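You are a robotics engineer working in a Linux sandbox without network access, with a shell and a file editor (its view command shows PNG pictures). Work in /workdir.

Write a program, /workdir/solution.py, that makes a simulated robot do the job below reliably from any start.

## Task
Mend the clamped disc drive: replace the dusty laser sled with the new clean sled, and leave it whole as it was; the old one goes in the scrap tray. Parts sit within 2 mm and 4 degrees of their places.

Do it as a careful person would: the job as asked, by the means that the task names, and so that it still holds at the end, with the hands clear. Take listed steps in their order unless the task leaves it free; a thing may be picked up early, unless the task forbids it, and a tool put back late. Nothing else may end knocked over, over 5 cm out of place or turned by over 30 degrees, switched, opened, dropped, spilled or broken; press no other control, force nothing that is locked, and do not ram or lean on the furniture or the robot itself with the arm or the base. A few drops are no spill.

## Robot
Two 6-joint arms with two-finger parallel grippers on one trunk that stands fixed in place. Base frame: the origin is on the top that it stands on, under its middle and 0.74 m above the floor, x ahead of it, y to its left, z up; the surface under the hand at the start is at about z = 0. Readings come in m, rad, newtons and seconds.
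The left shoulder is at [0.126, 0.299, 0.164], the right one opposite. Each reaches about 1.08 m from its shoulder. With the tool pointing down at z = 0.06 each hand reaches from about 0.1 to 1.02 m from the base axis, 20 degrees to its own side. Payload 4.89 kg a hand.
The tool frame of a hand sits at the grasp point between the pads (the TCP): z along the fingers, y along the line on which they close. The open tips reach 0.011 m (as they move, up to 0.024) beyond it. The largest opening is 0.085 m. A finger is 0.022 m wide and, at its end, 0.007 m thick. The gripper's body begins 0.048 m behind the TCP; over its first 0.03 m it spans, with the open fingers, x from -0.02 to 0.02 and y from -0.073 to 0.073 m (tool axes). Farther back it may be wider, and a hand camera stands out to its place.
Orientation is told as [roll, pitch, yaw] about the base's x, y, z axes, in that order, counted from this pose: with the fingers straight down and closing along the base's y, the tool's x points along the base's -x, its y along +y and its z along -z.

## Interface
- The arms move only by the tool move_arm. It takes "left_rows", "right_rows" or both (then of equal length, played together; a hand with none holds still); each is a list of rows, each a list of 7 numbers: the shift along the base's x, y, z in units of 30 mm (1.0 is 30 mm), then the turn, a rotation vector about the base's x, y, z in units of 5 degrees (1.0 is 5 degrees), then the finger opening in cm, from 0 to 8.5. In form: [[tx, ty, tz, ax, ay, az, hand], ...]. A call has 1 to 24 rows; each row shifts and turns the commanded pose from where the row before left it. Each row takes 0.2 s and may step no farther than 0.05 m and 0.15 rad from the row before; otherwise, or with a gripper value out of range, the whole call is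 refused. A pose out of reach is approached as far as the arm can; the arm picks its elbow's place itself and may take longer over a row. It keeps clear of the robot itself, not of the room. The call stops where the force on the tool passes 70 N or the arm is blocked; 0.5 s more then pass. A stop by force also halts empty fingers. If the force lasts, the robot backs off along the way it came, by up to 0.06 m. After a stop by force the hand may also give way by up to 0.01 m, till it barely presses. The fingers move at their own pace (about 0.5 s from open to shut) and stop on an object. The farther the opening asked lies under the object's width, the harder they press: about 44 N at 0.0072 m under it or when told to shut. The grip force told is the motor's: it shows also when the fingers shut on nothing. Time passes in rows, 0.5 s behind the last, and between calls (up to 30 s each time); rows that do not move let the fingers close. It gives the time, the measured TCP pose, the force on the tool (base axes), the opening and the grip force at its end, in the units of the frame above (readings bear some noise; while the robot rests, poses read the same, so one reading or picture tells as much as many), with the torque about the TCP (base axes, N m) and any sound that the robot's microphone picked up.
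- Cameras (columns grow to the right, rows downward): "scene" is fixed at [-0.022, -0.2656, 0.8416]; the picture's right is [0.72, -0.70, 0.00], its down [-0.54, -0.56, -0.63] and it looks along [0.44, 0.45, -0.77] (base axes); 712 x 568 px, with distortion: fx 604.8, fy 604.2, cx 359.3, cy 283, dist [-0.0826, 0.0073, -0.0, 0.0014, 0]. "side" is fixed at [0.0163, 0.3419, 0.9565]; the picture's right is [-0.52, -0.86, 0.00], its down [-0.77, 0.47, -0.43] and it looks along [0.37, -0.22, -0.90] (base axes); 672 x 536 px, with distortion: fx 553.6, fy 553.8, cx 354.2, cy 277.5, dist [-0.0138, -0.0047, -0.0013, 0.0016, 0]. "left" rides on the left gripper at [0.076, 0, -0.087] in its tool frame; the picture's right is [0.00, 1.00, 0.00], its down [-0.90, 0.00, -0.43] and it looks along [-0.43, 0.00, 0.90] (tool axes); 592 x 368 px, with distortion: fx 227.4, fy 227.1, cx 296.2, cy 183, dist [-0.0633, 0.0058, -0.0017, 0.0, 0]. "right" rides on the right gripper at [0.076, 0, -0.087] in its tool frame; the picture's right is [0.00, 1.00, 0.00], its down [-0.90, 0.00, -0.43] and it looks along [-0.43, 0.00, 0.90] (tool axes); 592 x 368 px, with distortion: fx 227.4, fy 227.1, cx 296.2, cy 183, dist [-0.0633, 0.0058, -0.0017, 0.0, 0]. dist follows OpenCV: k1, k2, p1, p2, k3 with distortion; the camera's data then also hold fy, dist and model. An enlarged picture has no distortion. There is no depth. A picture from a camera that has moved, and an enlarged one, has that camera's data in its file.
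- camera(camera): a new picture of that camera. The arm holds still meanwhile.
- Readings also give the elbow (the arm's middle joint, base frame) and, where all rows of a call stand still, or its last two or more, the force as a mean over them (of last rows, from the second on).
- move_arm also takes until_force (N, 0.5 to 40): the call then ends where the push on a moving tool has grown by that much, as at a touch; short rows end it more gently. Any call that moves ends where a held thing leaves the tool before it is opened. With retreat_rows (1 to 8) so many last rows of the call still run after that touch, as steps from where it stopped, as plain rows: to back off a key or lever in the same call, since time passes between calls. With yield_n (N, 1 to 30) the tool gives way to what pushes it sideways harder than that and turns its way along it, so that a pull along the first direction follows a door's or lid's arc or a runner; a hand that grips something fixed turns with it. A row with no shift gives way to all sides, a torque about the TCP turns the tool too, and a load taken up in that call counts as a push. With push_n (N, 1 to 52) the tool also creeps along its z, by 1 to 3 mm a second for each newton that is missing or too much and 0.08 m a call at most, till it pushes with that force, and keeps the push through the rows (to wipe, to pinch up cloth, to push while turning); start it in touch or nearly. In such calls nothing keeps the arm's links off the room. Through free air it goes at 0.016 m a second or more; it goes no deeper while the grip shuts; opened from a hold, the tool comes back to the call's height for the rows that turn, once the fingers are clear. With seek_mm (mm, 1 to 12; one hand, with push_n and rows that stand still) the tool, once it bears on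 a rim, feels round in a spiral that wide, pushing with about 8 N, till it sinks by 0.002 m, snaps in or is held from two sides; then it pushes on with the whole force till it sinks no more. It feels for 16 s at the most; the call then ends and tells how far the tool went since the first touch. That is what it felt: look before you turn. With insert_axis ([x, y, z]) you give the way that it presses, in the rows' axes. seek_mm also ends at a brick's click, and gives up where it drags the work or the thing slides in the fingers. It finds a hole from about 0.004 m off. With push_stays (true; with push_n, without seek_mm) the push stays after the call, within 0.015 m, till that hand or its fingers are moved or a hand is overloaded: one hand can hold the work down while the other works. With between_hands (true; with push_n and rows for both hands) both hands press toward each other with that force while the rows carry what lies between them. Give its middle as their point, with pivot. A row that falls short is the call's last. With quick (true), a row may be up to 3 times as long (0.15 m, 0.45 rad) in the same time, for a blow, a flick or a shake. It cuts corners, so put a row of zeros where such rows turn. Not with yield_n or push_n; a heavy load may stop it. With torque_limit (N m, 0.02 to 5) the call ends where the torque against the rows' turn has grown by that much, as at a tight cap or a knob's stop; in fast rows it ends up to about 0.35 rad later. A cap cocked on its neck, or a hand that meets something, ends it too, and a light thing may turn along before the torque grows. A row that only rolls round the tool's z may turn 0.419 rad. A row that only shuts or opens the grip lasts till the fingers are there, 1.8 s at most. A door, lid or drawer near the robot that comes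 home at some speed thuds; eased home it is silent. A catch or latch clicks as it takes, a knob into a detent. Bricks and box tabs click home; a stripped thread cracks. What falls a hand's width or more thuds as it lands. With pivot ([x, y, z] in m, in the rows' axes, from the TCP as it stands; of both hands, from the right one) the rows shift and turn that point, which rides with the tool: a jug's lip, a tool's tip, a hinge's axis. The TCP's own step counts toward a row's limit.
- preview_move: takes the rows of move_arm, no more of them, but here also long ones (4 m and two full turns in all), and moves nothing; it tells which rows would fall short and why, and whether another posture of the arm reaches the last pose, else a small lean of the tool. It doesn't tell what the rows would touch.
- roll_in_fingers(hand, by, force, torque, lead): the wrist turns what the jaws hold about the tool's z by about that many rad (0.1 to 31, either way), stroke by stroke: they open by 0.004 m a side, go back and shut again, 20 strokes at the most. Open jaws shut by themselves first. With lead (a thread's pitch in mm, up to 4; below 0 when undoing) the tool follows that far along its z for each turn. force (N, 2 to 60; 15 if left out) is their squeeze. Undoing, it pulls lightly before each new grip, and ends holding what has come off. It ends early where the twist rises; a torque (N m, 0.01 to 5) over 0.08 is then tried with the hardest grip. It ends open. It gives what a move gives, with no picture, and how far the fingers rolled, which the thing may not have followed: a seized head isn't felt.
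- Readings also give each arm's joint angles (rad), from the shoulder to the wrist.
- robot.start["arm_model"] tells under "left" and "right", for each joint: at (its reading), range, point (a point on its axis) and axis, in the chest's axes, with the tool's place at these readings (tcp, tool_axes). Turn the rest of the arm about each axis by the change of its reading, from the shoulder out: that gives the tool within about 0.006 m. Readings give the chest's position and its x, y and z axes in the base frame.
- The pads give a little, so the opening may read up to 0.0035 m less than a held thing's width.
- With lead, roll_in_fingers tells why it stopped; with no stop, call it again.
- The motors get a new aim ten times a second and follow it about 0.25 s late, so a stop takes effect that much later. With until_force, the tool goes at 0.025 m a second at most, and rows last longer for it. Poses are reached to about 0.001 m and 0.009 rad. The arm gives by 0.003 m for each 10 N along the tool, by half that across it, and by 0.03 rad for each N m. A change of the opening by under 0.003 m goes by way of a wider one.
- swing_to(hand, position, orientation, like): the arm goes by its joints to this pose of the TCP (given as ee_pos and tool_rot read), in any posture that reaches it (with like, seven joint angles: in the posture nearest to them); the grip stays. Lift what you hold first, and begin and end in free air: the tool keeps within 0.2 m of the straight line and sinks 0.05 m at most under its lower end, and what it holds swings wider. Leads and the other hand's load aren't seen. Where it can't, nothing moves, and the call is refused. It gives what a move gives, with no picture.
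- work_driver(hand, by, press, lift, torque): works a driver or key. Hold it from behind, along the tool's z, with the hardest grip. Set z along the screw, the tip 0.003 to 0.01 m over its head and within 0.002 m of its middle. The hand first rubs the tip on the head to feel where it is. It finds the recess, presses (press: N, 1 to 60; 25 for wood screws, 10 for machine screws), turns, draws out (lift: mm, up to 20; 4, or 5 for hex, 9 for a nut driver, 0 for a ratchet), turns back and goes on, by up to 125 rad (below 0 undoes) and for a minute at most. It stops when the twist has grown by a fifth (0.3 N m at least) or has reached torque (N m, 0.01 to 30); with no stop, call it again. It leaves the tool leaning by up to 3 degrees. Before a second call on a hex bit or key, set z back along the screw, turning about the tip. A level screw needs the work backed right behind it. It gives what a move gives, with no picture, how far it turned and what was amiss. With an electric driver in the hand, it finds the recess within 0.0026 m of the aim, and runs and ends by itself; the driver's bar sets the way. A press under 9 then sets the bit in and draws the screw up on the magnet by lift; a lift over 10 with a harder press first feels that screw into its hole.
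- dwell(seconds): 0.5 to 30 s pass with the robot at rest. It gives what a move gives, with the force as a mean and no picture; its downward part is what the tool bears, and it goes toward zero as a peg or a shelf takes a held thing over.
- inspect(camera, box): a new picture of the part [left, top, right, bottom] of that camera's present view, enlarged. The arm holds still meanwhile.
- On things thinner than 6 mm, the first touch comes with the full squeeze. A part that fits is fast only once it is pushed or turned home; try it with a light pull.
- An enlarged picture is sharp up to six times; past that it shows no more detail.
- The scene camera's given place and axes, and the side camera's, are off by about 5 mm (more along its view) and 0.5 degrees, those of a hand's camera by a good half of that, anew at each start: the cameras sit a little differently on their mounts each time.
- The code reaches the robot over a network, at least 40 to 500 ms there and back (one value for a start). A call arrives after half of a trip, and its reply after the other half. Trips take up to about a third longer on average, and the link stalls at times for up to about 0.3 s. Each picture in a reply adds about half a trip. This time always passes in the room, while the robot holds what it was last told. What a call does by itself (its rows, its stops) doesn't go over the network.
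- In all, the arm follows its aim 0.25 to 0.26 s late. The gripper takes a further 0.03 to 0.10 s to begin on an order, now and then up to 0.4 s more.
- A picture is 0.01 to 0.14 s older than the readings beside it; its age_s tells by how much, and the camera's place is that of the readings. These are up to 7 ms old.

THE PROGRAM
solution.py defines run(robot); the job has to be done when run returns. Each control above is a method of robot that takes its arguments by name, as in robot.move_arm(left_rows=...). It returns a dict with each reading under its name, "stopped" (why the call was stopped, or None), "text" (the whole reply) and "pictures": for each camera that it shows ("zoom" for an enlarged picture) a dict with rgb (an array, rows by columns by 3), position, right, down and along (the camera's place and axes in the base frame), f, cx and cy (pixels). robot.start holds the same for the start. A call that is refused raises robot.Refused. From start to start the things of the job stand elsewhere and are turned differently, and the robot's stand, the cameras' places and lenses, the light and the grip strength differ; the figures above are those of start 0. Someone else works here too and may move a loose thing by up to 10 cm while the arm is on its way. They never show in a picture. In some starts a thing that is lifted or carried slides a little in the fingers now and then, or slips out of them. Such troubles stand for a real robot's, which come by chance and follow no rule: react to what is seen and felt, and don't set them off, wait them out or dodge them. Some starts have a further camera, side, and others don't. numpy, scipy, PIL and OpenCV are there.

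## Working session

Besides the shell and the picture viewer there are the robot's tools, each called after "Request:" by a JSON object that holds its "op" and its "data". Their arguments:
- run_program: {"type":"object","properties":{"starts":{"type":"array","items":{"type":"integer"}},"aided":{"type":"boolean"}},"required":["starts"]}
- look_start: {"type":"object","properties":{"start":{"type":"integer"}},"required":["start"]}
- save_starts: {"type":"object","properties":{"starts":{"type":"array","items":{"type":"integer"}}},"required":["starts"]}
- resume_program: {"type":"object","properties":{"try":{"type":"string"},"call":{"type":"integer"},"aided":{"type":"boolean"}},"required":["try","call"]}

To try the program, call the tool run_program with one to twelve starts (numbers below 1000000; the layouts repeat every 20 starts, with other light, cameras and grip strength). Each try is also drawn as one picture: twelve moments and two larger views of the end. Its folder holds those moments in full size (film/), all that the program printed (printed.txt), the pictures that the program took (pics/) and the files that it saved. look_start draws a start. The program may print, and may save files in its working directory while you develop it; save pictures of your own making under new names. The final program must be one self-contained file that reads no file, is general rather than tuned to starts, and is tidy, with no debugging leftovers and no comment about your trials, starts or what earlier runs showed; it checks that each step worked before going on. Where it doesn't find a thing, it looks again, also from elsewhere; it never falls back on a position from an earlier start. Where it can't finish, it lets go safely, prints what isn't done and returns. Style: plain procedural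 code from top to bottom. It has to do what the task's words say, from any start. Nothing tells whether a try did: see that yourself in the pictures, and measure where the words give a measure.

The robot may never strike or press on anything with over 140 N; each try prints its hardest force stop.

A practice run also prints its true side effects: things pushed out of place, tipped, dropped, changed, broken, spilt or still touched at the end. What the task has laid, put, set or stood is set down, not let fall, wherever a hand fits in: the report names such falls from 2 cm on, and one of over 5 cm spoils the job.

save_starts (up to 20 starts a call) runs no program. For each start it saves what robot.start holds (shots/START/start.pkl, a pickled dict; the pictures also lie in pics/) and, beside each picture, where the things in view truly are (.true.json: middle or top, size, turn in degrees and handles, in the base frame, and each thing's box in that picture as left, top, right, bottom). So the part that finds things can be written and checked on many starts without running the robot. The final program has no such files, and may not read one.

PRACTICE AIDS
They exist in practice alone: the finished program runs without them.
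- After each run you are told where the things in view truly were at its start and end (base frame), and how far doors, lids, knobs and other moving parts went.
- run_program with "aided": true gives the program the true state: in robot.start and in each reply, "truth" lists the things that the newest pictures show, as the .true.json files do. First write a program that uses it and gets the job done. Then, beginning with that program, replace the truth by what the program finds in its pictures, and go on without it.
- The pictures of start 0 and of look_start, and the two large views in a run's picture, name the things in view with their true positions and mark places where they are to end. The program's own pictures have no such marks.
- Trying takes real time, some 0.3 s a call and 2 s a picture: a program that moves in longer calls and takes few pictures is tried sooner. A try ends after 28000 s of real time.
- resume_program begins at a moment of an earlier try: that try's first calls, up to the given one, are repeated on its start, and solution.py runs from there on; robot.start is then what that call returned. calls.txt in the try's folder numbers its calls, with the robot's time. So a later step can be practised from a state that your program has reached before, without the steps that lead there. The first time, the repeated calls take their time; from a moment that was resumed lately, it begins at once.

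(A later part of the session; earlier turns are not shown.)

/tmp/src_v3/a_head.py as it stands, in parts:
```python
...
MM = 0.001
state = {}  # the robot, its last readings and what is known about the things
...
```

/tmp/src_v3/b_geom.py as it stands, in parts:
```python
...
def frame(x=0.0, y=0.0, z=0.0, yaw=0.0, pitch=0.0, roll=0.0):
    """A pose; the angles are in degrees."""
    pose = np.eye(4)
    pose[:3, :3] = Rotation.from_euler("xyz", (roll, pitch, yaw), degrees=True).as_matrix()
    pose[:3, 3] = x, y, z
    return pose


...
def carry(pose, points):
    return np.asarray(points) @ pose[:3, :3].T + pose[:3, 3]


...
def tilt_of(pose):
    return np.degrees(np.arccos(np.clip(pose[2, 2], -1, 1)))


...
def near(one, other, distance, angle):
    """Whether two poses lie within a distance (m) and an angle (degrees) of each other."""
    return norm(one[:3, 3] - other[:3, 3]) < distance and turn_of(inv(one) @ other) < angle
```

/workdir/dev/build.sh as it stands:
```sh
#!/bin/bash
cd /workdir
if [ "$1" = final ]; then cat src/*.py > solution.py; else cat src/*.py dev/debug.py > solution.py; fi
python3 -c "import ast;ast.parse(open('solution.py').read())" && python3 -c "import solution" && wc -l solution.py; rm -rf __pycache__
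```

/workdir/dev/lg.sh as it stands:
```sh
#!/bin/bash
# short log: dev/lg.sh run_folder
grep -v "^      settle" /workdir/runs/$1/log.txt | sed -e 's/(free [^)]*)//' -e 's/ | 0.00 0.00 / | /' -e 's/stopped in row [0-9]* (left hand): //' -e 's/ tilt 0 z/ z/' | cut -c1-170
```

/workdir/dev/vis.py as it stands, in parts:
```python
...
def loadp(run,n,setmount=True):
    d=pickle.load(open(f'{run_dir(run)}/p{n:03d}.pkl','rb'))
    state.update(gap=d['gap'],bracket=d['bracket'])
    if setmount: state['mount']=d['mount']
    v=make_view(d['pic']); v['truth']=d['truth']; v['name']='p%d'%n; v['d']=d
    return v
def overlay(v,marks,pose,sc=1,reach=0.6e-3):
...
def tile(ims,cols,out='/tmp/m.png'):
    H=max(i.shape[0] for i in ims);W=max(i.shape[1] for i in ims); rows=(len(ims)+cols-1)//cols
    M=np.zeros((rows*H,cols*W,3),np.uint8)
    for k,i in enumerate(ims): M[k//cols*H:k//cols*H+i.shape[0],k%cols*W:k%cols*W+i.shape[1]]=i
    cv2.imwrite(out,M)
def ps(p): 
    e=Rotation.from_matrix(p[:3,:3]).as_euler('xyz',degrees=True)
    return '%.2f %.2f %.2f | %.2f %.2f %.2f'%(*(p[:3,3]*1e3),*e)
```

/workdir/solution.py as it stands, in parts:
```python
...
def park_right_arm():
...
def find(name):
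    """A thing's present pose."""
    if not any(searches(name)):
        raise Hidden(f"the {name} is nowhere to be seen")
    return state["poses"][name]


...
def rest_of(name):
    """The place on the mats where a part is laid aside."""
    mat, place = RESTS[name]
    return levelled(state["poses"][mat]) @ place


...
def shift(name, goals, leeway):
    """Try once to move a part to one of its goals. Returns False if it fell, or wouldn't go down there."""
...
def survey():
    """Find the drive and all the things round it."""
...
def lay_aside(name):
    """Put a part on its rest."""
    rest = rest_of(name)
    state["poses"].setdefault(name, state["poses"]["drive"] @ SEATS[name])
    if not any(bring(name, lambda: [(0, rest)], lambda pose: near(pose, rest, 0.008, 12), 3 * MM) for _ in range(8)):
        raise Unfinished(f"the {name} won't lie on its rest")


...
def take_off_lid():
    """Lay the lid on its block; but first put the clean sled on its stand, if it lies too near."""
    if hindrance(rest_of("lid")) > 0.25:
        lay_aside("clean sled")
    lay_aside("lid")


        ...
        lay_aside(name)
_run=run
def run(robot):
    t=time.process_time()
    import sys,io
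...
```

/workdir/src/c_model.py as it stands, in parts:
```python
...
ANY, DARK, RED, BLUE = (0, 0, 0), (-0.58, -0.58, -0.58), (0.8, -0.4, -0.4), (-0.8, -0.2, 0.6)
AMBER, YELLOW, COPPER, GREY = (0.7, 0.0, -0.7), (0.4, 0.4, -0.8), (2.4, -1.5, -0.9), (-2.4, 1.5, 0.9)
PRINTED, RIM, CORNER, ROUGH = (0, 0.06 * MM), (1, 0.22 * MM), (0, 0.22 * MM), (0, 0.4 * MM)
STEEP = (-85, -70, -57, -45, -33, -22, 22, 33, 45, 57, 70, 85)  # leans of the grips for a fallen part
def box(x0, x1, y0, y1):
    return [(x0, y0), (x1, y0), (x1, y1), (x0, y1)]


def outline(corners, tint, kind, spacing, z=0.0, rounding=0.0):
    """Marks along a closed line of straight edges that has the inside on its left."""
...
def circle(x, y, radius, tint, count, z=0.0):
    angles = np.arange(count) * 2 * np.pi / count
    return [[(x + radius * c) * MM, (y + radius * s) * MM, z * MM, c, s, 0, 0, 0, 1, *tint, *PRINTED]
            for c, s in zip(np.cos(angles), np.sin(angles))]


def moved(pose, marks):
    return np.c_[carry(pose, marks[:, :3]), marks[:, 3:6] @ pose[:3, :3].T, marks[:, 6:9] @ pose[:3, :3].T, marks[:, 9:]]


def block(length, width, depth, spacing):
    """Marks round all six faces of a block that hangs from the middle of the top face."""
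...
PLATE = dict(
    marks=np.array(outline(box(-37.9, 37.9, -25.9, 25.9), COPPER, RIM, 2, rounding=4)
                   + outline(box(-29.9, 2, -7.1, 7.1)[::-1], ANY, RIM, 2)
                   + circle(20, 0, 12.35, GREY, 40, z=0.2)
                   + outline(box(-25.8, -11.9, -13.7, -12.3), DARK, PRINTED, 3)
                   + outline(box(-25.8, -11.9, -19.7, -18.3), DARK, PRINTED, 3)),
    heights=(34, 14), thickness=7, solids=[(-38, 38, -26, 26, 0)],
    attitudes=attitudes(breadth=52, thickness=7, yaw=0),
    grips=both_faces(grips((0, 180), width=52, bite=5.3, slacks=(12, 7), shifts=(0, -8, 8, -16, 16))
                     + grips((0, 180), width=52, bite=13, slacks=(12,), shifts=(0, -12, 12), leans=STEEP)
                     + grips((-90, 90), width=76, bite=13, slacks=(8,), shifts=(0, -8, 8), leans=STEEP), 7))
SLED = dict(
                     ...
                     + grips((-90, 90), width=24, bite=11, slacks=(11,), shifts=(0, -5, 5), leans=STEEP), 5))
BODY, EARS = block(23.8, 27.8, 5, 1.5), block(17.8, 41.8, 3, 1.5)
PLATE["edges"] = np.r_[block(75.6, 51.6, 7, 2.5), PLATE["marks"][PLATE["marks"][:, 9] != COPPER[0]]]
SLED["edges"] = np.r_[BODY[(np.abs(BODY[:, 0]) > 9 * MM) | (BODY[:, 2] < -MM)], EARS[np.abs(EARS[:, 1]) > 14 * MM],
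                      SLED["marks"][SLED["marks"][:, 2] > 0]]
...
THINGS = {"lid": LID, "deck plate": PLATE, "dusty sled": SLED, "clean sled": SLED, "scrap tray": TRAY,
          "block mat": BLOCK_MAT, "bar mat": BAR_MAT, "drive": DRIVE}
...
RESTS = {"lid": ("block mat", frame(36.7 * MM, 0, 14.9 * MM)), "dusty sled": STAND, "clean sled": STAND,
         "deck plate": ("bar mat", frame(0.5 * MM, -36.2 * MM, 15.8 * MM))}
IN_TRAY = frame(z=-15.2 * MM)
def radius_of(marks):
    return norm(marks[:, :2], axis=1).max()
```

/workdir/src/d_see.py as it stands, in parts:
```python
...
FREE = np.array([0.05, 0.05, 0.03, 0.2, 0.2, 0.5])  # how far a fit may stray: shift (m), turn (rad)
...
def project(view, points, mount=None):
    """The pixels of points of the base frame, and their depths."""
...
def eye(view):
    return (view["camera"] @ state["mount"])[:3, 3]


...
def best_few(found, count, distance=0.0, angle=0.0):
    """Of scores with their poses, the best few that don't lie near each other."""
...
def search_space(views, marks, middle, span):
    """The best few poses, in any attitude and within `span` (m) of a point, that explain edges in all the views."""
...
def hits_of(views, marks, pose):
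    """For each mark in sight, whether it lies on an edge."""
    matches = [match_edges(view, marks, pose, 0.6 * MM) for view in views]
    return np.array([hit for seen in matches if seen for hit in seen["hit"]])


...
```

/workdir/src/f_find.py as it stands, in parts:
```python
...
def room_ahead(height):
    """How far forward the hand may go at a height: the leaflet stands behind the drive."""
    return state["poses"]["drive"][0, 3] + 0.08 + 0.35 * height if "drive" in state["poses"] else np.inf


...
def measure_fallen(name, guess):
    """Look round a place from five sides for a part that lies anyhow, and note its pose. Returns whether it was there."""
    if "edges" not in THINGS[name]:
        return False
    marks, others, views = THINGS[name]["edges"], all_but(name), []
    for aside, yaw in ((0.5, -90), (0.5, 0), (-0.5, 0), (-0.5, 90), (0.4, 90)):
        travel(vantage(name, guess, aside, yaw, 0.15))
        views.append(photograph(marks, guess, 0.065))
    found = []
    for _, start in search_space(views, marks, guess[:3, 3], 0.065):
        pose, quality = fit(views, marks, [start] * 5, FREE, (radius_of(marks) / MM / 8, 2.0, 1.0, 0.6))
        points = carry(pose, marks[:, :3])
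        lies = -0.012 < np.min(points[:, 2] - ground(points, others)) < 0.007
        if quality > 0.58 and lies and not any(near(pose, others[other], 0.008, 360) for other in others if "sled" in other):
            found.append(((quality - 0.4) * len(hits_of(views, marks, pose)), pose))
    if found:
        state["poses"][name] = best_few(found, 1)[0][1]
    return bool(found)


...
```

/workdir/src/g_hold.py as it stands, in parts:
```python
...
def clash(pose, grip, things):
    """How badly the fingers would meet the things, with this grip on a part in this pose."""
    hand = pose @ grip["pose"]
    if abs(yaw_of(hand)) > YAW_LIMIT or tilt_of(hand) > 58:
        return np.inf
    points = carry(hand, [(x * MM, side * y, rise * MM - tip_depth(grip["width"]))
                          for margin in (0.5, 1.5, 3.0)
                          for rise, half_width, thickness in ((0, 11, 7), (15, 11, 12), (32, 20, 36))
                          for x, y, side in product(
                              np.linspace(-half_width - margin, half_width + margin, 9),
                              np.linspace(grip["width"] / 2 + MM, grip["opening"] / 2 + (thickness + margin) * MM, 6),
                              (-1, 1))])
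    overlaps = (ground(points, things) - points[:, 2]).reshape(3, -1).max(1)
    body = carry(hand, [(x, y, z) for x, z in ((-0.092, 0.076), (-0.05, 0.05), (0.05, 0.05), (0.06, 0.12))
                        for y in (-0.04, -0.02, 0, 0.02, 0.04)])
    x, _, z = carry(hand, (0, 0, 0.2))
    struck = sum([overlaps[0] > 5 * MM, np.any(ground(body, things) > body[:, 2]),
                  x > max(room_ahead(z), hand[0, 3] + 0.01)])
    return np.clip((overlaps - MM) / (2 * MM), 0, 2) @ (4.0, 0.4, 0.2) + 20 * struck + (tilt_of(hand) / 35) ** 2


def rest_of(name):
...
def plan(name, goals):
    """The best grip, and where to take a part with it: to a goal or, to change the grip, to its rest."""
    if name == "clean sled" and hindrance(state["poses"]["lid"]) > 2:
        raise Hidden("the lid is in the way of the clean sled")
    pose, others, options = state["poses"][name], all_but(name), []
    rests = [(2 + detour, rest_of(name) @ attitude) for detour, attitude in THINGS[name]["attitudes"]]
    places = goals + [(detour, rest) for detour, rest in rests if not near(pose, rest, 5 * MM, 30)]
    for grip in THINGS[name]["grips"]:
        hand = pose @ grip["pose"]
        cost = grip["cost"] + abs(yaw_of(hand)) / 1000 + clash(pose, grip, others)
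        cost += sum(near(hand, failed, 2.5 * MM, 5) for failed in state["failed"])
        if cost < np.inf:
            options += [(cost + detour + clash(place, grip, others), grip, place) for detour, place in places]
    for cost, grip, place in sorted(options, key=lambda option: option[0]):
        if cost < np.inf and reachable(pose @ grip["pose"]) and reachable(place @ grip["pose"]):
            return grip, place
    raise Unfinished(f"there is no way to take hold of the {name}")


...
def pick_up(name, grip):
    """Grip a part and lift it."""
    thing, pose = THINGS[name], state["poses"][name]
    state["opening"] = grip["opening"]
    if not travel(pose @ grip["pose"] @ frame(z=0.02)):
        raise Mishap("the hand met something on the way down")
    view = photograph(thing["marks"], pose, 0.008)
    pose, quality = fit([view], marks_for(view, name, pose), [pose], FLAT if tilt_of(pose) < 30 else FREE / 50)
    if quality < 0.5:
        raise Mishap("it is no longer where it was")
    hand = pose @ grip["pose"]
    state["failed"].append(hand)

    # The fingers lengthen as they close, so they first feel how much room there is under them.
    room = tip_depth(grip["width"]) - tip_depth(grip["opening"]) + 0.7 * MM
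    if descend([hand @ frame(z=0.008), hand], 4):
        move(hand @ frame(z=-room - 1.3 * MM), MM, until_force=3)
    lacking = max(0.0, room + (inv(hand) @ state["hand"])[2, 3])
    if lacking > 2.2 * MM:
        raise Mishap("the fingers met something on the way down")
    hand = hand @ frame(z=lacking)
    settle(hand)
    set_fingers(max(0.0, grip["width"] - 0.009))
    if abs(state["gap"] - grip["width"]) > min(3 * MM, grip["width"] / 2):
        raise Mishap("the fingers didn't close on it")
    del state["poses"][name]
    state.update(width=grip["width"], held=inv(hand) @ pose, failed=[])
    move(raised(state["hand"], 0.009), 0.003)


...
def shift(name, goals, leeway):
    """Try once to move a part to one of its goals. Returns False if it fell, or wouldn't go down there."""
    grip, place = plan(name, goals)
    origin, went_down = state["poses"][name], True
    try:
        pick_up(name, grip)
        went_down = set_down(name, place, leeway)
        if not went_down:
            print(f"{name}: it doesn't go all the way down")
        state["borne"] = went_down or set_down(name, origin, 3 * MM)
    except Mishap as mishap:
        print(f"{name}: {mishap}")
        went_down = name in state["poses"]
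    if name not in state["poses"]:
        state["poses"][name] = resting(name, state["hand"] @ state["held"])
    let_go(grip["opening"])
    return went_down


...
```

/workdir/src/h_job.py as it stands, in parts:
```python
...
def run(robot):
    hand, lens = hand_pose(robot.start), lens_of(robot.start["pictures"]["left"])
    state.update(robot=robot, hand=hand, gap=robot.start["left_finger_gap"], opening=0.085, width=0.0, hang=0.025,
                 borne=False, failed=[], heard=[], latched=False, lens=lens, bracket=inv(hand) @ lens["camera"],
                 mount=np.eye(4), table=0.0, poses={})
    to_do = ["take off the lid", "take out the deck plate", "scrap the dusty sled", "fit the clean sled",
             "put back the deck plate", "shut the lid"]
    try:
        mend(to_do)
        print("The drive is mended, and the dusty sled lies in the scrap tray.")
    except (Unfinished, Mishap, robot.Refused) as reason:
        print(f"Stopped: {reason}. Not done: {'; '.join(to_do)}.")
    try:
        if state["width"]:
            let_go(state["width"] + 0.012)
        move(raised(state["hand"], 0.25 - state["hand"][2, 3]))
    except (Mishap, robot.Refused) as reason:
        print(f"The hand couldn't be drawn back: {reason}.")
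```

View /tmp/m.png

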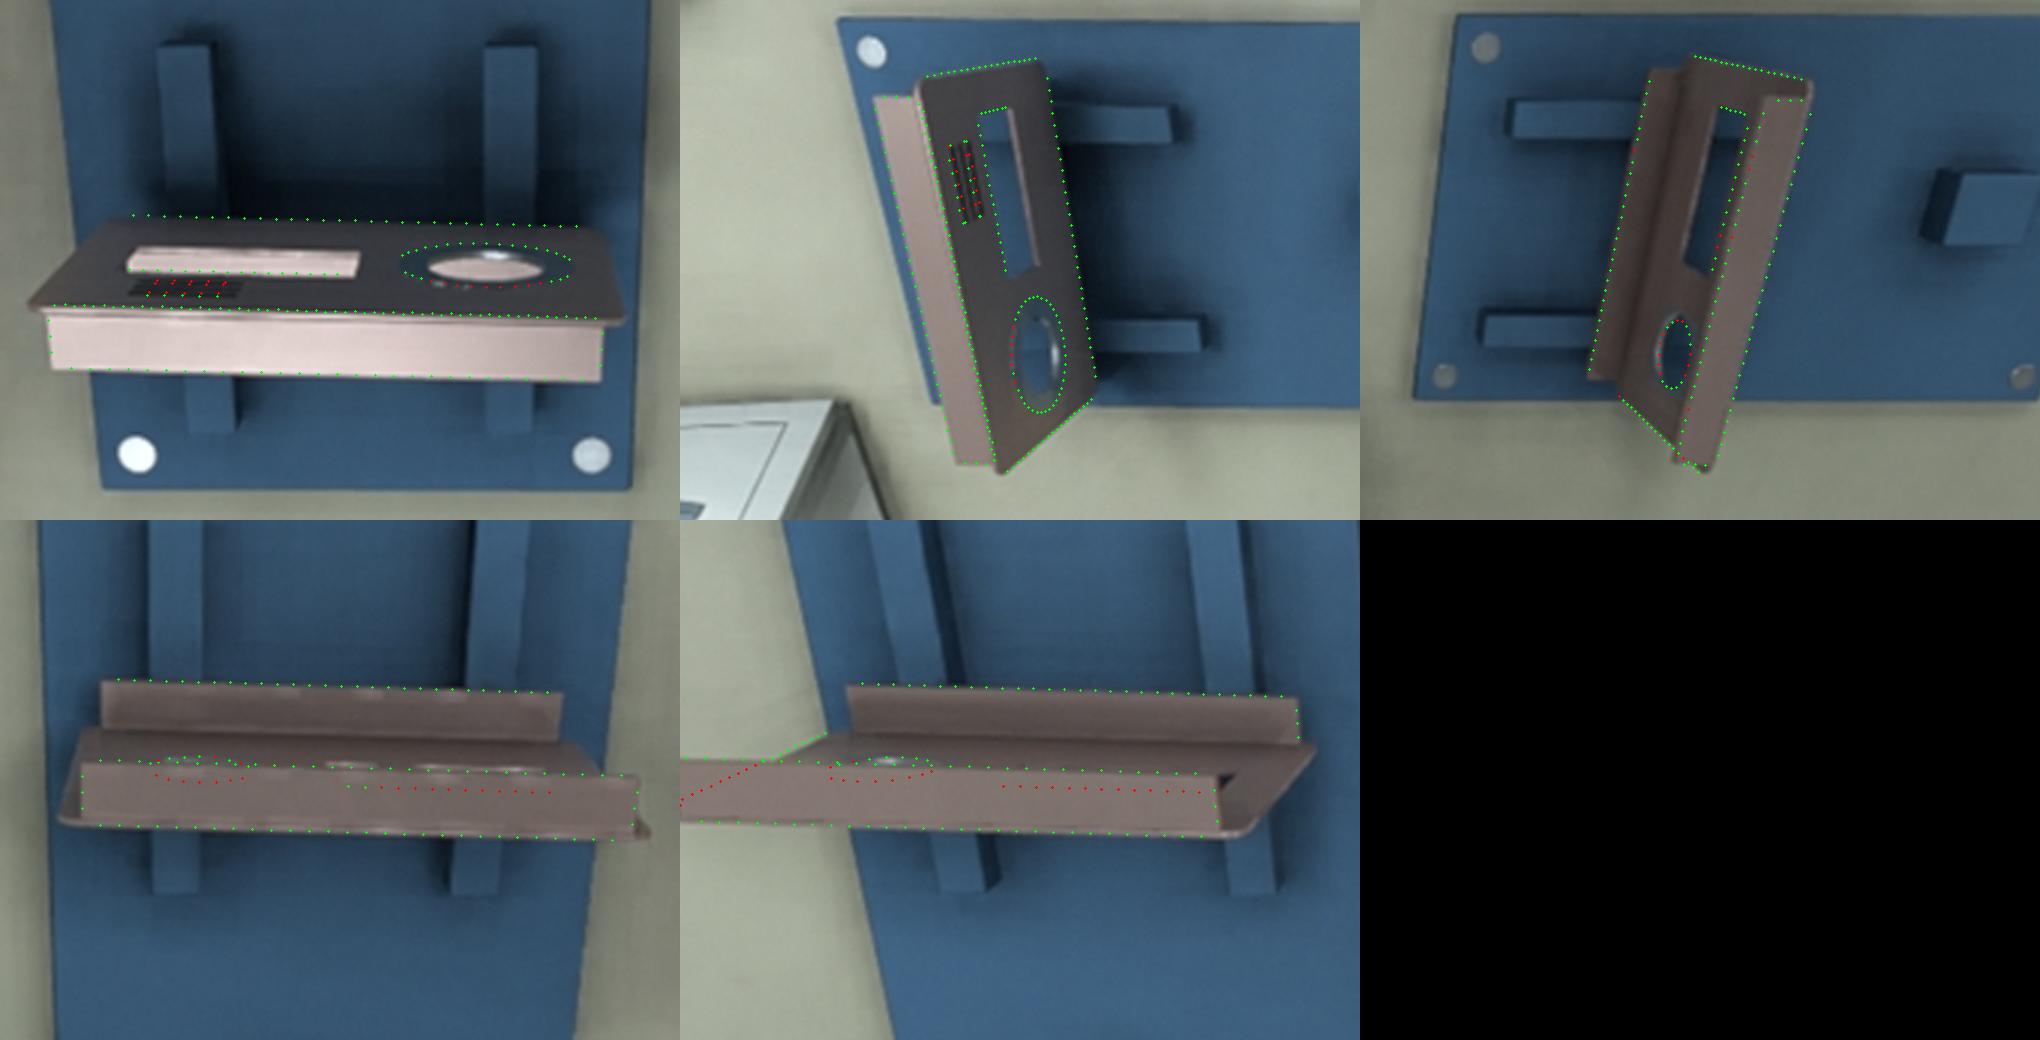

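```bash
cd /workdir; cp -r src /tmp/src_v4; python3 - <<'E'
import re
def sub(f,a,b):
    s=open(f).read(); assert s.count(a)==1,(f,a,s.count(a)); open(f,'w').write(s.replace(a,b))
f='src/c_model.py'
sub(f,'''    heights=(34, 14), thickness=7, solids=[(-38, 38, -26, 26, 0)],
    attitudes=attitudes(breadth=52, thickness=7, yaw=0),''','''    heights=(34, 14), thickness=8, solids=[(-38, 38, -26, 26, 0)],
    attitudes=attitudes(breadth=52, thickness=8, yaw=0),''')
sub(f,'leans=STEEP), 7))','leans=STEEP), 8))')
sub(f,'''BODY, EARS = block(23.8, 27.8, 5, 1.5), block(17.8, 41.8, 3, 1.5)
PLATE["edges"] = np.r_[block(75.6, 51.6, 7, 2.5), PLATE["marks"][PLATE["marks"][:, 9] != COPPER[0]]]
''','''
# The edges by which a part is known however it lies: the plate is a sheet with two skirts, the sled a body with ears.
SHEET = np.array(outline(box(-37.9, 37.9, -25.9, 25.9), ANY, CORNER, 2.5, rounding=2)
                 + outline(box(-29.9, 2, -7.1, 7.1)[::-1], ANY, RIM, 2) + circle(20, 0, 7.2, ANY, 20))
SKIRTS, BODY, EARS = block(69.6, 50.4, 8.2, 2.5), block(23.8, 27.8, 5, 1.5), block(17.8, 41.8, 3, 1.5)
PLATE["edges"] = np.r_[SHEET, moved(frame(z=-1.2 * MM, roll=180), SHEET), PLATE["marks"][PLATE["marks"][:, 9] < 0],
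                       SKIRTS[(np.abs(SKIRTS[:, 1]) > 25 * MM) & (SKIRTS[:, 2] < -MM)]]
''')
sub(f,'-36.2 * MM, 15.8 * MM','-36.2 * MM, 16.2 * MM')
f='src/f_find.py'
sub(f,'''    found = []
    for _, start in search_space(views, marks, guess[:3, 3], 0.065):
        pose, quality = fit(views, marks, [start] * 5, FREE, (radius_of(marks) / MM / 8, 2.0, 1.0, 0.6))
        points = carry(pose, marks[:, :3])
        lies = -0.012 < np.min(points[:, 2] - ground(points, others)) < 0.007
        if quality > 0.58 and lies and not any(near(pose, others[other], 0.008, 360) for other in others if "sled" in other):
            found.append(((quality - 0.4) * len(hits_of(views, marks, pose)), pose))
    if found:
        state["poses"][name] = best_few(found, 1)[0][1]
    return bool(found)
''','''
    def rated(start):
        pose, quality = fit(views, marks, [start] * 5, FREE, (radius_of(marks) / MM / 8, 2.0, 1.0, 0.6))
        points = carry(pose, marks[:, :3])
        lies = -0.012 < np.min(points[:, 2] - ground(points, others)) < 0.007
        taken = any(near(pose, others[other], 0.008, 360) for other in others if "sled" in other)
        return (quality - 0.4) * len(hits_of(views, marks, pose)) * (lies and not taken), quality, pose

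    found = [rated(start) for _, start in search_space(views, marks, guess[:3, 3], 0.065)]
    best, depth = max(found, key=lambda entry: entry[0])[2], THINGS[name]["thickness"] * MM
    found += [rated(best @ turn) for turn in (frame(yaw=180), frame(z=-depth, roll=180), frame(z=-depth, pitch=180))]
    score, quality, pose = max(found, key=lambda entry: entry[0])
    if score > 0 and quality > 0.58:
        state["poses"][name] = pose
    return score > 0 and quality > 0.58
''')
f='src/g_hold.py'
sub(f,'''    x, _, z = carry(hand, (0, 0, 0.2))
    struck = sum([overlaps[0] > 5 * MM, np.any(ground(body, things) > body[:, 2]),
                  x > max(room_ahead(z), hand[0, 3] + 0.01)])
''','''    x, _, z = carry(hand, (0, 0, 0.2))
    inward = state["shoulder"][:2] - hand[:2, 3]
    wrist = hand[2, 3] + 0.24 * hand[2, 2] - 0.1 * hand[:2, 2] @ inward / norm(inward)
    struck = sum([overlaps[0] > 5 * MM, np.any(ground(body, things) > body[:, 2]),
                  x > max(room_ahead(z), hand[0, 3] + 0.01), wrist < state["table"] + 0.115])
''')
sub(f,'''    return np.clip((overlaps - MM) / (2 * MM), 0, 2) @ (4.0, 0.4, 0.2) + 20 * struck + (tilt_of(hand) / 35) ** 2
''','''    failures = sum(near(hand, failed, 2.5 * MM, 5) for failed in state["failed"])
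    squeeze = np.clip((overlaps - MM) / (2 * MM), 0, 2) @ (4.0, 0.4, 0.2)
    return squeeze + 20 * struck + failures + (tilt_of(hand) / 35) ** 2
''')
sub(f,'''        cost += sum(near(hand, failed, 2.5 * MM, 5) for failed in state["failed"])
''','')
sub(f,'''    state.update(width=grip["width"], held=inv(hand) @ pose, failed=[])
''','''    state["failed"].pop()
    state.update(width=grip["width"], held=inv(hand) @ pose)
''')
sub(f,'''            print(f"{name}: it doesn't go all the way down")
''','''            print(f"{name}: it doesn't go all the way down")
            state["failed"].append(place @ grip["pose"])
''')
sub('src/h_job.py','''mount=np.eye(4), table=0.0, poses={})''','''mount=np.eye(4), table=0.0, poses={}, shoulder=robot.start["arm_model"]["left"]["point"][0])''')
E
grep -n "clash(" src/*.py
cat > dev/t18.py <<'E'
exec(open('/workdir/dev/vis.py').read())
import time
run,name=sys.argv[1],sys.argv[2]
g=frame(*[float(x) for x in sys.argv[3].split(',')])
vs=[loadp('/workdir/runs/'+run,int(n)) for n in sys.argv[4:]]
it=iter(vs)
travel=lambda *a:None
vantage=lambda *a:None
photograph=lambda *a:next(it)
ground=lambda pts,o: np.full(len(pts),pts[:,2].min())
_f=fit
def fit(*a,**k):
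    r=_f(*a,**k); print('   ',ps(r[0]),'%.2f'%r[1],len(hits_of(a[0],a[1],r[0]))); return r
t=time.time(); r=measure_fallen(name,g); print(r,ps(state['poses'][name]) if r else '',time.time()-t)
if r:
    p=state['poses'][name]; ims=[]
    for v in vs:
        im=overlay(v,THINGS[name]['edges'],p,2); c=project(v,p[:3,3][None])[0][0]*2
        x,y=int(c[0]),int(c[1]); ims.append(im[max(0,y-200):y+200,max(0,x-240):x+240])
    tile(ims,3)
E
python3 dev/t18.py 020_start1 "deck plate" 0.465,0.388,0.036 52 53 54 55 56
```

```text
src/g_hold.py:5:def clash(pose, grip, things):
src/g_hold.py:40:    return min(grip["cost"] + clash(sled, grip, {"lid": lid})
src/g_hold.py:53:        cost = grip["cost"] + abs(yaw_of(hand)) / 1000 + clash(pose, grip, others)
src/g_hold.py:55:            options += [(cost + detour + clash(place, grip, others), grip, place) for detour, place in places]
    465.23 389.14 36.88 | 89.84 -0.22 178.93 0.66 1038
    465.53 380.92 36.66 | 90.37 -0.75 -1.16 0.55 1025
    466.33 390.30 33.17 | -89.66 -8.14 -4.58 0.52 1052
    466.40 384.05 34.99 | 116.07 -0.19 -0.85 0.48 876
    472.15 367.32 -0.07 | -161.50 -1.35 1.17 0.40 1043
    465.74 385.40 35.62 | -100.49 0.50 178.95 0.53 721
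    471.81 366.93 4.46 | 155.47 -0.80 -177.69 0.41 1091
    468.48 367.68 1.21 | 169.88 18.75 179.28 0.39 1049
    472.87 394.73 0.11 | -132.41 23.78 171.62 0.46 1124
    471.32 391.72 0.20 | 138.01 -7.36 -2.55 0.38 1139
    465.44 393.97 21.21 | 153.04 1.23 -0.68 0.36 1111
    468.15 382.59 8.32 | -90.87 16.65 -172.95 0.36 863
    470.09 367.67 -1.53 | -173.52 24.14 1.31 0.37 1086
    467.43 363.37 10.85 | -132.57 -6.69 2.52 0.36 1094
    469.58 365.40 -0.06 | -144.17 -23.06 -1.86 0.33 1151
    471.03 402.06 11.70 | -37.35 -4.71 0.40 0.24 1199
    465.33 389.12 36.81 | -89.83 0.20 -1.17 0.79 1031
    465.16 380.90 36.64 | -90.35 0.15 178.80 0.56 1039
    465.22 380.94 36.66 | 90.37 -0.32 -1.16 0.55 1025
True 465.33 389.12 36.81 | -89.83 0.20 -1.17 15.27344560623169
```

```bash
cd /workdir; cat dev/t16.py | head -30; nproc
```

```text
exec(open('/workdir/dev/t15.py').read().split("if __name__")[0])
MODE=sys.argv[1]
def edge_volumes(view, grid, cell):
    pixels = project(view, grid)[0]
    shrink = 2 * norm(eye(view) - grid.mean((0, 1, 2))) / (cell * view["f"])
    pixels, small = pixels.reshape(-1, grid.shape[2], 2), cv2.resize(view["rgb"], None, None, shrink, shrink, cv2.INTER_AREA)
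    grey = np.uint8(small)
    edges = cv2.Canny(cv2.GaussianBlur(grey,(0,0),0.6), 12, 24, L2gradient=True) > 0
    by_x, by_y = cv2.Sobel(small, -1, 1, 0), cv2.Sobel(small, -1, 0, 1)
    angle = 0.5*np.arctan2(2*(by_x*by_y).sum(2), (by_x**2-by_y**2).sum(2))
    hidden = sample(view["free"], pixels) == 0
    out=[]
    for way in range(8):
        on = edges & (np.cos(2*(angle - way*np.pi/8)) > np.cos(np.radians(2*float(MODE))))
        away = cv2.distanceTransform(np.uint8(~on), cv2.DIST_L2, 3)
        out.append(np.uint8(np.where(hidden, 1, sample(np.clip(4.2 - away, 0, 3.5), (pixels + 0.5) * shrink - 0.5))).ravel())
    return out
for run,ns,thing,c in CASES:
    views=[loadp('/workdir/runs/'+run,n) for n in ns]
    t=time.time()
    f=search_space(views,thing['edges'],frame(c[0]+.02,c[1]-.02,.018),0.06); t=time.time()-t
    print(run,'%.1fs'%t)
    for key in (lambda e:e[0],lambda e:(e[0]-0.25)*e[2]**.5):
        res=[]
        for s,p,used in pick(f,radius_of(thing['edges']),10,key):
            q,ql=fit(views,thing['edges'],[p]*len(views),FREE,(3,2,1,.6))
            res.append('%.2f/%d/%.2f%s'%(s,used,ql,'*%d'%tilt_of(q) if norm(q[:3,3]-c)<0.006 else ''))
        print('  ',' '.join(res))
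2
```

```bash
cd /workdir; grep -n -A6 "CASES" dev/t15.py | head -12
cat > dev/x1.py <<'E'

def mend(to_do):
    park_right_arm(); survey(); take_off_lid()
    def put(name, place):
        find(name); keep=THINGS[name]['attitudes']
        THINGS[name]['attitudes']=[]
        try: ok=shift(name,[(0,place)],3*MM)
        except Unfinished as e: ok=str(e)
        THINGS[name]['attitudes']=keep; print('PUT',name,ok)
    lay_aside('deck plate')
    for name in ('deck plate','clean sled'):
        lay_aside(name)
        A=THINGS[name]['attitudes']; rest=rest_of(name)
        put(name,rest@A[4][1]); put(name,rest@A[6][1])
        if name=='deck plate':
            state['poses'][name]=rest
            find(name)
        else:
            d=state['poses']['drive']
            put(name,frame(d[0,3]-0.03,d[1,3]-0.15,state['table']+5.5*MM,40)@A[6][1])
            state['poses'][name]=frame(d[0,3]-0.01,d[1,3]-0.17,0.005)
        lay_aside(name)
E
cat > dev/buildx.sh <<'E'
#!/bin/bash
cd /workdir; dev/build.sh >/dev/null
python3 - $1 <<'P'
import sys
s=open('solution.py').read(); open('solution.py','w').write(s.replace('_run=run\n',open(sys.argv[1]).read()+'\n_run=run\n'))
P
wc -l solution.py
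E
chmod +x dev/buildx.sh; dev/buildx.sh dev/x1.py
```

```text
49:CASES=[('018_start11',(38,40,41,43,44),SLED,(.346,-.094,.015)),('018_start8',(90,91,92,93,94),SLED,(.295,.238,.016)),('018_start14',(67,68,69,71,72),SLED,(.313,.419,.01)),('016_start11',(73,74,75,76),PLATE,(.391,.309,.02))]
50-if __name__=='__main__':
51:  for run,ns,thing,c in CASES:
52-    views=[loadp('/workdir/runs/'+run,n) for n in ns]
53-    t=time.time()
54-    f=search_space(views,thing['edges'],frame(c[0]+.02,c[1]-.02,.018),0.06); t=time.time()-t
55-    print(run,'%.1fs'%t)
56-    best=[]
57-    for s,p,used in pick(f,radius_of(thing['edges']),12,lambda e:e[0]):
1152 solution.py
```

Request:
{"op": "run_program", "data": {"starts": [1,6], "aided": true}}

```text
start 1: the program ran to its end; ended at 760 s after 519 calls; force stops 0; side effects: none; picture: runs/021_start1/film.png
truly, at the start (base frame, m): clean sled middle [0.301, -0.122, 0.006], turned -91.0 degrees; taped drive lid middle [0.356, 0.222, 0.043], turned -90.0 degrees; drv scrap top [0.32, 0.395, 0.004], turned -90.0 degrees; leaflet middle [0.616, 0.116, 0.133], turned -87.0 degrees; scrap tray middle [0.32, 0.395, 0.013], turned -90.0 degrees
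truly, at the end (base frame, m): clean sled middle [0.299, -0.09, 0.016], turned -90.0 degrees; deck plate middle [0.465, 0.384, 0.015], turned -89.0 degrees; taped drive lid middle [0.42, -0.131, 0.025], turned -90.0 degrees; dusty laser sled middle [0.319, 0.222, 0.028], turned -90.0 degrees; drv scrap top [0.32, 0.395, 0.004], turned -90.0 degrees; fan motor middle [0.44, -0.494, 0.041], turned -90.0 degrees; heater coil middle [0.43, -0.595, 0.031], turned -90.0 degrees; lint filter middle [0.325, -0.56, 0.041], turned -90.0 degrees; intake grille middle [0.325, -0.51, 0.041], turned -90.0 degrees; nozzle grille middle [0.315, -0.61, 0.03], turned -90.0 degrees; leaflet middle [0.616, 0.116, 0.133], turned -87.0 degrees; leaflet middle [0.623, -0.83, 0.133], turned -90.0 degrees
solution.py:1097: UserWarning: Gimbal lock detected. Setting third angle to zero since it is not possible to uniquely determine all angles.
  r=old(*a,**k); after(r,*a,**k); return r
PUT deck plate True
deck plate: it slipped out of the fingers
PUT deck plate False
clean sled: it doesn't go all the way down
PUT clean sled False
PUT clean sled there is no way to take hold of the clean sled
PUT clean sled there is no way to take hold of the clean sled
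 MENDED
END t 759.5 calls 519 pics 109 cpu 120

start 6: the program ran to its end; ended at 1830 s after 960 calls; force stops 0; side effects: none; picture: runs/021_start6/film.png
truly, at the start (base frame, m): clean sled middle [0.3, -0.09, 0.016], turned -90.0 degrees; taped drive lid middle [0.356, 0.222, 0.043], turned -90.0 degrees; drv scrap top [0.32, 0.395, 0.004], turned -90.0 degrees; leaflet middle [0.61, 0.103, 0.133], turned -88.0 degrees; scrap tray middle [0.32, 0.395, 0.013], turned -90.0 degrees
truly, at the end (base frame, m): clean sled middle [0.299, -0.09, 0.016], turned -90.0 degrees; deck plate middle [0.465, 0.385, 0.015], turned -90.0 degrees; taped drive lid middle [0.42, -0.13, 0.025], turned -90.0 degrees; dusty laser sled middle [0.319, 0.222, 0.028], turned -90.0 degrees; drv scrap top [0.32, 0.395, 0.004], turned -90.0 degrees; fan motor middle [0.44, -0.494, 0.041], turned -90.0 degrees; heater coil middle [0.43, -0.595, 0.031], turned -90.0 degrees; lint filter middle [0.325, -0.56, 0.041], turned -90.0 degrees; intake grille middle [0.325, -0.51, 0.041], turned -90.0 degrees; nozzle grille middle [0.315, -0.61, 0.03], turned -90.0 degrees; leaflet middle [0.61, 0.103, 0.133], turned -88.0 degrees; leaflet middle [0.624, -0.83, 0.133], turned -90.0 degrees
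solution.py:1097: UserWarning: Gimbal lock detected. Setting third angle to zero since it is not possible to uniquely determine all angles.
  r=old(*a,**k); after(r,*a,**k); return r
PUT deck plate True
PUT deck plate True
deck plate: it is no longer where it was
deck plate: it doesn't go all the way down
deck plate: it slipped out of the fingers
clean sled: it doesn't go all the way down
PUT clean sled False
PUT clean sled there is no way to take hold of the clean sled
PUT clean sled there is no way to take hold of the clean sled
 MENDED
END t 1830.3 calls 960 pics 240 cpu 433
```

```bash
cd /workdir; dev/lg.sh 021_start1 | sed -n '34,200p' | cut -c1-200
```

```text
  picked p49 gap 0.0761 lacking -0.0 q 0.94
  in hand p50 change -0.14 -0.39 0.58 | -0.55 0.45 0.07 q 0.82 0.93 0.93 0.47   TRUE [0.465, 0.385] yaw 121.0 tilt 90 z [0.075, 0.128]
  in hand p51 change -0.09 -0.53 0.17 | -0.11 0.10 0.56 q 0.93 0.93 0.93 0.48   TRUE [0.466, 0.385] yaw 42.0 tilt 90 z [0.019, 0.071]
    #210 [0.4655, 0.3925, 0.0456] F [0.0, -0.6, 0.0] gap 0.0761 [] TOUCH
  set down True miss 0.12 -2.51 0.14 | -0.04 0.13 -0.19
PUT deck plate True
  fallen deck plate p56 465.59 388.75 36.10 | -89.82 -0.16 -0.33 T89   TRUE [0.466, 0.385] yaw 178.0 tilt 90 z [0.011, 0.063] 
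      q J0.58 J0.68 J0.39 J0.47 J0.49 J0.40 J0.39 J0.39 J0.44 J0.55 J0.43 J0.48 J0.30 J0.30 J0.45 J0.36 J0.79 J0.56 J0.59
PLAN deck plate t 288.6 #228 pv 2 hand  -0.30 -57.18 89.92 ->  0.00 33.00 89.75 84 to 465.25 384.42 10.29 | 180.00 0.00 -0.25
  picked p57 gap 0.076 lacking -0.0 q 0.88
    #263 [0.4653, 0.3769, 0.117] F [-0.1, 0.2, 0.2] gap 0.0673 [] the held thing left the tool; the commanded pose is now the measu
deck plate: it slipped out of the fingers
PUT deck plate False
  measure deck plate p59 466.47 362.36 11.96 | 12.26 -0.70 -0.25  q 1.00 1.00 J1.00   TRUE [0.466, 0.363] yaw 0.0 tilt 13 z [0.0, 0.019]
  measure deck plate p61 466.47 362.38 12.54 | 12.43 -0.13 -0.36  q 1.00 1.00 J1.00   TRUE [0.466, 0.363] yaw 0.0 tilt 13 z [0.0, 0.019]
PLAN deck plate t 359.8 #276 pv 2 hand  12.43 -0.13 -0.36 ->  0.00 0.00 -0.25 59 to 465.25 384.42 18.29 | -0.25
    #288 [0.4661, 0.359, 0.0259] F [-0.5, -0.3, 0.3] gap 0.0596 [] TOUCH
  picked p62 gap 0.0521 lacking -0.7 q 0.99
  in hand p63 change 0.54 0.10 -0.09 | -0.20 -0.12 -0.24 q 0.98 0.98 0.36 0.15   TRUE [0.465, 0.385] yaw 0.0 z [0.06, 0.069]
  in hand p64 change -0.02 0.02 0.07 | 0.03 0.06 -0.01 q 0.98 0.98 0.42 0.33   TRUE [0.466, 0.385] yaw 0.0 z [0.021, 0.03]
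    #309 [0.4657, 0.3834, 0.0341] F [-0.4, -0.8, 1.0] gap 0.0521 [] TOUCH
  set down True miss -0.21 -0.02 0.42 | 0.52 0.23 0.29
  measure deck plate p66 465.30 384.19 17.97 | 0.18  q 1.00 1.00 J0.99 J0.99   TRUE [0.465, 0.384] yaw 1.0 z [0.011, 0.019]
  measure clean sled p68 301.49 -122.42 7.46 | -0.74  q 1.00 1.00 J1.00 J1.00   TRUE [0.301, -0.122] yaw -1.0 z [0.003, 0.009]
PLAN clean sled t 423.3 #325 pv 2 hand  0.00 0.00 89.26 ->  0.00 0.00 89.86 35 to 299.36 -90.33 17.78 | -0.14
    #336 [0.3011, -0.1227, 0.026] F [0.3, -0.6, 0.3] gap 0.0351 [] TOUCH
  picked p69 gap 0.0241 lacking -0.1 q 1.00
  in hand p70 change -0.14 -0.08 0.40 | -0.14 -0.19 -0.12 q 1.00 1.00 0.39 0.27   TRUE [0.3, -0.091] yaw 0.0 z [0.049, 0.055]
  in hand p71 change 0.00 -0.04 0.06 | -0.01 0.02 -0.01 q 1.00 1.00 0.40 0.23   TRUE [0.3, -0.091] yaw 0.0 z [0.022, 0.029]
    #355 [0.2996, -0.0908, 0.0379] F [0.5, -0.9, 1.3] gap 0.0241 [] TOUCH
  set down True miss -0.05 -0.43 0.43 | 0.02 0.01 -0.21
  measure clean sled p73 299.16 -90.67 18.32 | -0.36  q 1.00 1.00 J0.75 J0.76   TRUE [0.3, -0.091] yaw 0.0 z [0.013, 0.019]
  measure clean sled p75 299.81 -90.75 16.99 | -0.30  q 1.00 1.00 J0.89 J0.89   TRUE [0.3, -0.091] yaw 0.0 z [0.013, 0.019]
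PLAN clean sled t 490.8 #374 pv 2 hand  0.00 -45.00 -0.30 ->  -0.00 45.00 89.86 54 to 299.36 -87.83 24.78 | -89.86 90.00 0.00
  picked p76 gap 0.0418 lacking -0.0 q 0.84
  in hand p77 change -5.12 -0.17 1.05 | -1.38 -2.03 -6.75 q 0.76 0.76 0.91 0.88   TRUE [0.3, -0.09] yaw 90.0 tilt 89 z [0.069, 0.093]
  in hand p78 change -0.18 -3.19 -0.32 | -3.18 1.54 -13.95 q 0.58 0.65 0.77 0.93   TRUE [0.298, -0.091] yaw 88.0 tilt 91 z [0.016, 0.045]
    #400 [0.3007, -0.0766, 0.0423] F [-0.1, -1.3, 0.8] gap 0.0418 [] TOUCH
  in hand p79 change 1.18 0.91 0.24 | 0.92 -2.31 2.51 q 0.78 0.73 0.71 0.78   TRUE [0.295, -0.09] yaw 86.0 tilt 89 z [0.064, 0.101]
  in hand p80 change -0.92 -0.58 0.35 | -0.20 -0.92 -1.61 q 0.63 0.81 0.68 0.70   TRUE [0.297, -0.091] yaw 86.0 tilt 92 z [0.014, 0.05]
    #407 [0.3006, -0.0762, 0.042] F [0.4, 0.3, 0.3] gap 0.0418 [] TOUCH
  in hand p81 change 1.33 0.79 -0.38 | 0.35 0.38 1.96 q 0.82 0.78 0.66 0.63   TRUE [0.295, -0.09] yaw 85.0 tilt 92 z [0.064, 0.101]
  in hand p82 change -3.93 -2.55 0.78 | -1.46 0.38 -6.99 q 0.62 0.76 0.69 0.68   TRUE [0.295, -0.091] yaw 86.0 tilt 92 z [0.015, 0.051]
    #414 [0.3003, -0.0763, 0.0421] F [0.5, 0.8, 0.8] gap 0.0418 [] TOUCH
  set down False miss -9.69 -1.28 0.29 | -0.35 0.20 -3.59
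clean sled: it doesn't go all the way down
  in hand p83 LOST q 0.59 0.53 0.67 0.00 0.00   TRUE [0.305, -0.084] yaw 24.0 tilt 5 z [0.07, 0.079]
  in hand p84 change -5.60 1.46 1.10 | 2.68 -0.09 14.28 q 0.78 0.43 0.48 0.00   TRUE [0.304, -0.084] yaw 25.0 tilt 5 z [0.034, 0.043]
    #424 [0.2973, -0.0917, 0.0314] F [-0.3, 0.3, 1.8] gap 0.0418 [] TOUCH
  in hand p85 change -1.18 2.41 0.01 | 2.82 0.95 13.77 q 0.84 0.92 0.47 0.43   TRUE [0.311, -0.088] yaw 10.0 tilt 2 z [0.071, 0.079]
  in hand p86 change -0.44 -0.71 0.10 | -0.74 -0.19 -4.63 q 0.84 0.71 0.00 0.00   TRUE [0.313, -0.094] yaw -4.0 tilt 1 z [0.019, 0.026]
    #435 [0.2987, -0.0927, 0.0309] F [1.1, -0.1, 0.5] gap 0.0418 [] TOUCH
  in hand p87 change 0.99 -1.19 -0.17 | -1.14 -0.12 -6.07 q 0.91 0.42 0.34 0.47   TRUE [0.313, -0.092] yaw 1.0 z [0.071, 0.078]
  in hand p88 LOST q 0.61 0.44 0.78 0.00 0.00   TRUE [0.312, -0.089] yaw 7.0 tilt 1 z [0.02, 0.027]
    #446 [0.2979, -0.0913, 0.0313] F [0.1, -0.4, 1.0] gap 0.0418 [] TOUCH
  set down False miss 0.48 0.48 4.05 | 0.41 -0.06 0.05
    #447 [0.2978, -0.0914, 0.0313] F [-0.2, -0.2, 1.0] gap 0.0418 [] TOUCH
PUT clean sled False
  measure clean sled p90 303.20 -88.89 21.58 | -0.11 -30.34 179.82  q 0.37 0.62 0.60 J0.60   TRUE [0.317, -0.089] yaw 0.0 tilt 31 z [0.002, 0.02]
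PUT clean sled there is no way to take hold of the clean sled
  fallen clean sled p95 318.36 -89.16 12.67 | 0.06 29.98 -0.25 T29   TRUE [0.317, -0.089] yaw 0.0 tilt 31 z [0.002, 0.02] 
      q J0.91 J0.91 J0.64 J0.65 J0.57 J0.56 J0.47 J0.45 J0.38 J0.64 J0.32 J0.46 J0.38 J0.38 J0.35 J0.49 J0.64 J0.65 J0.65
PUT clean sled there is no way to take hold of the clean sled
  measure clean sled p96 FAILED  q    TRUE [0.317, -0.089] yaw 0.0 tilt 31 z [0.002, 0.02]
  sight clean sled p99 318.46 -89.16 12.63 | 0.02 30.25 -0.31 q 1.00 1.00
  fallen clean sled p104 318.27 -89.16 12.71 | 0.07 29.94 -0.30 T29   TRUE [0.317, -0.089] yaw 0.0 tilt 31 z [0.002, 0.02] 
      q J0.91 J0.91 J0.49 J0.42 J0.46 J0.44 J0.41 J0.65 J0.54 J0.44 J0.43 J0.42 J0.51 J0.42 J0.40 J0.37 J0.63 J0.65 J0.65
PLAN clean sled t 680.9 #483 pv 2 hand  0.06 23.94 -0.31 ->  0.00 -6.00 -0.14 54 to 299.36 -90.33 17.78 | -0.14
  picked p105 gap 0.0419 lacking -0.0 q 1.00
  in hand p106 change -0.90 0.02 -0.16 | -0.38 -0.71 -0.24 q 1.00 1.00 0.24 0.25   TRUE [0.298, -0.09] yaw 0.0 z [0.059, 0.066]
  in hand p107 change -0.01 -0.00 0.01 | 0.04 0.00 0.01 q 1.00 1.00 0.14 0.13   TRUE [0.299, -0.091] yaw 0.0 tilt 1 z [0.023, 0.029]
    #509 [0.2981, -0.0906, 0.0374] F [0.7, 0.5, 0.7] gap 0.0419 [] TOUCH
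  set down True miss -0.02 -0.09 0.43 | 0.40 -0.21 0.26
  measure clean sled p109 298.54 -90.21 17.83 | 0.19  q 1.00 1.00 J1.00 J1.00   TRUE [0.299, -0.09] yaw 0.0 z [0.013, 0.019]
The drive is mended, and the dusty sled lies in the scrap tray.
```

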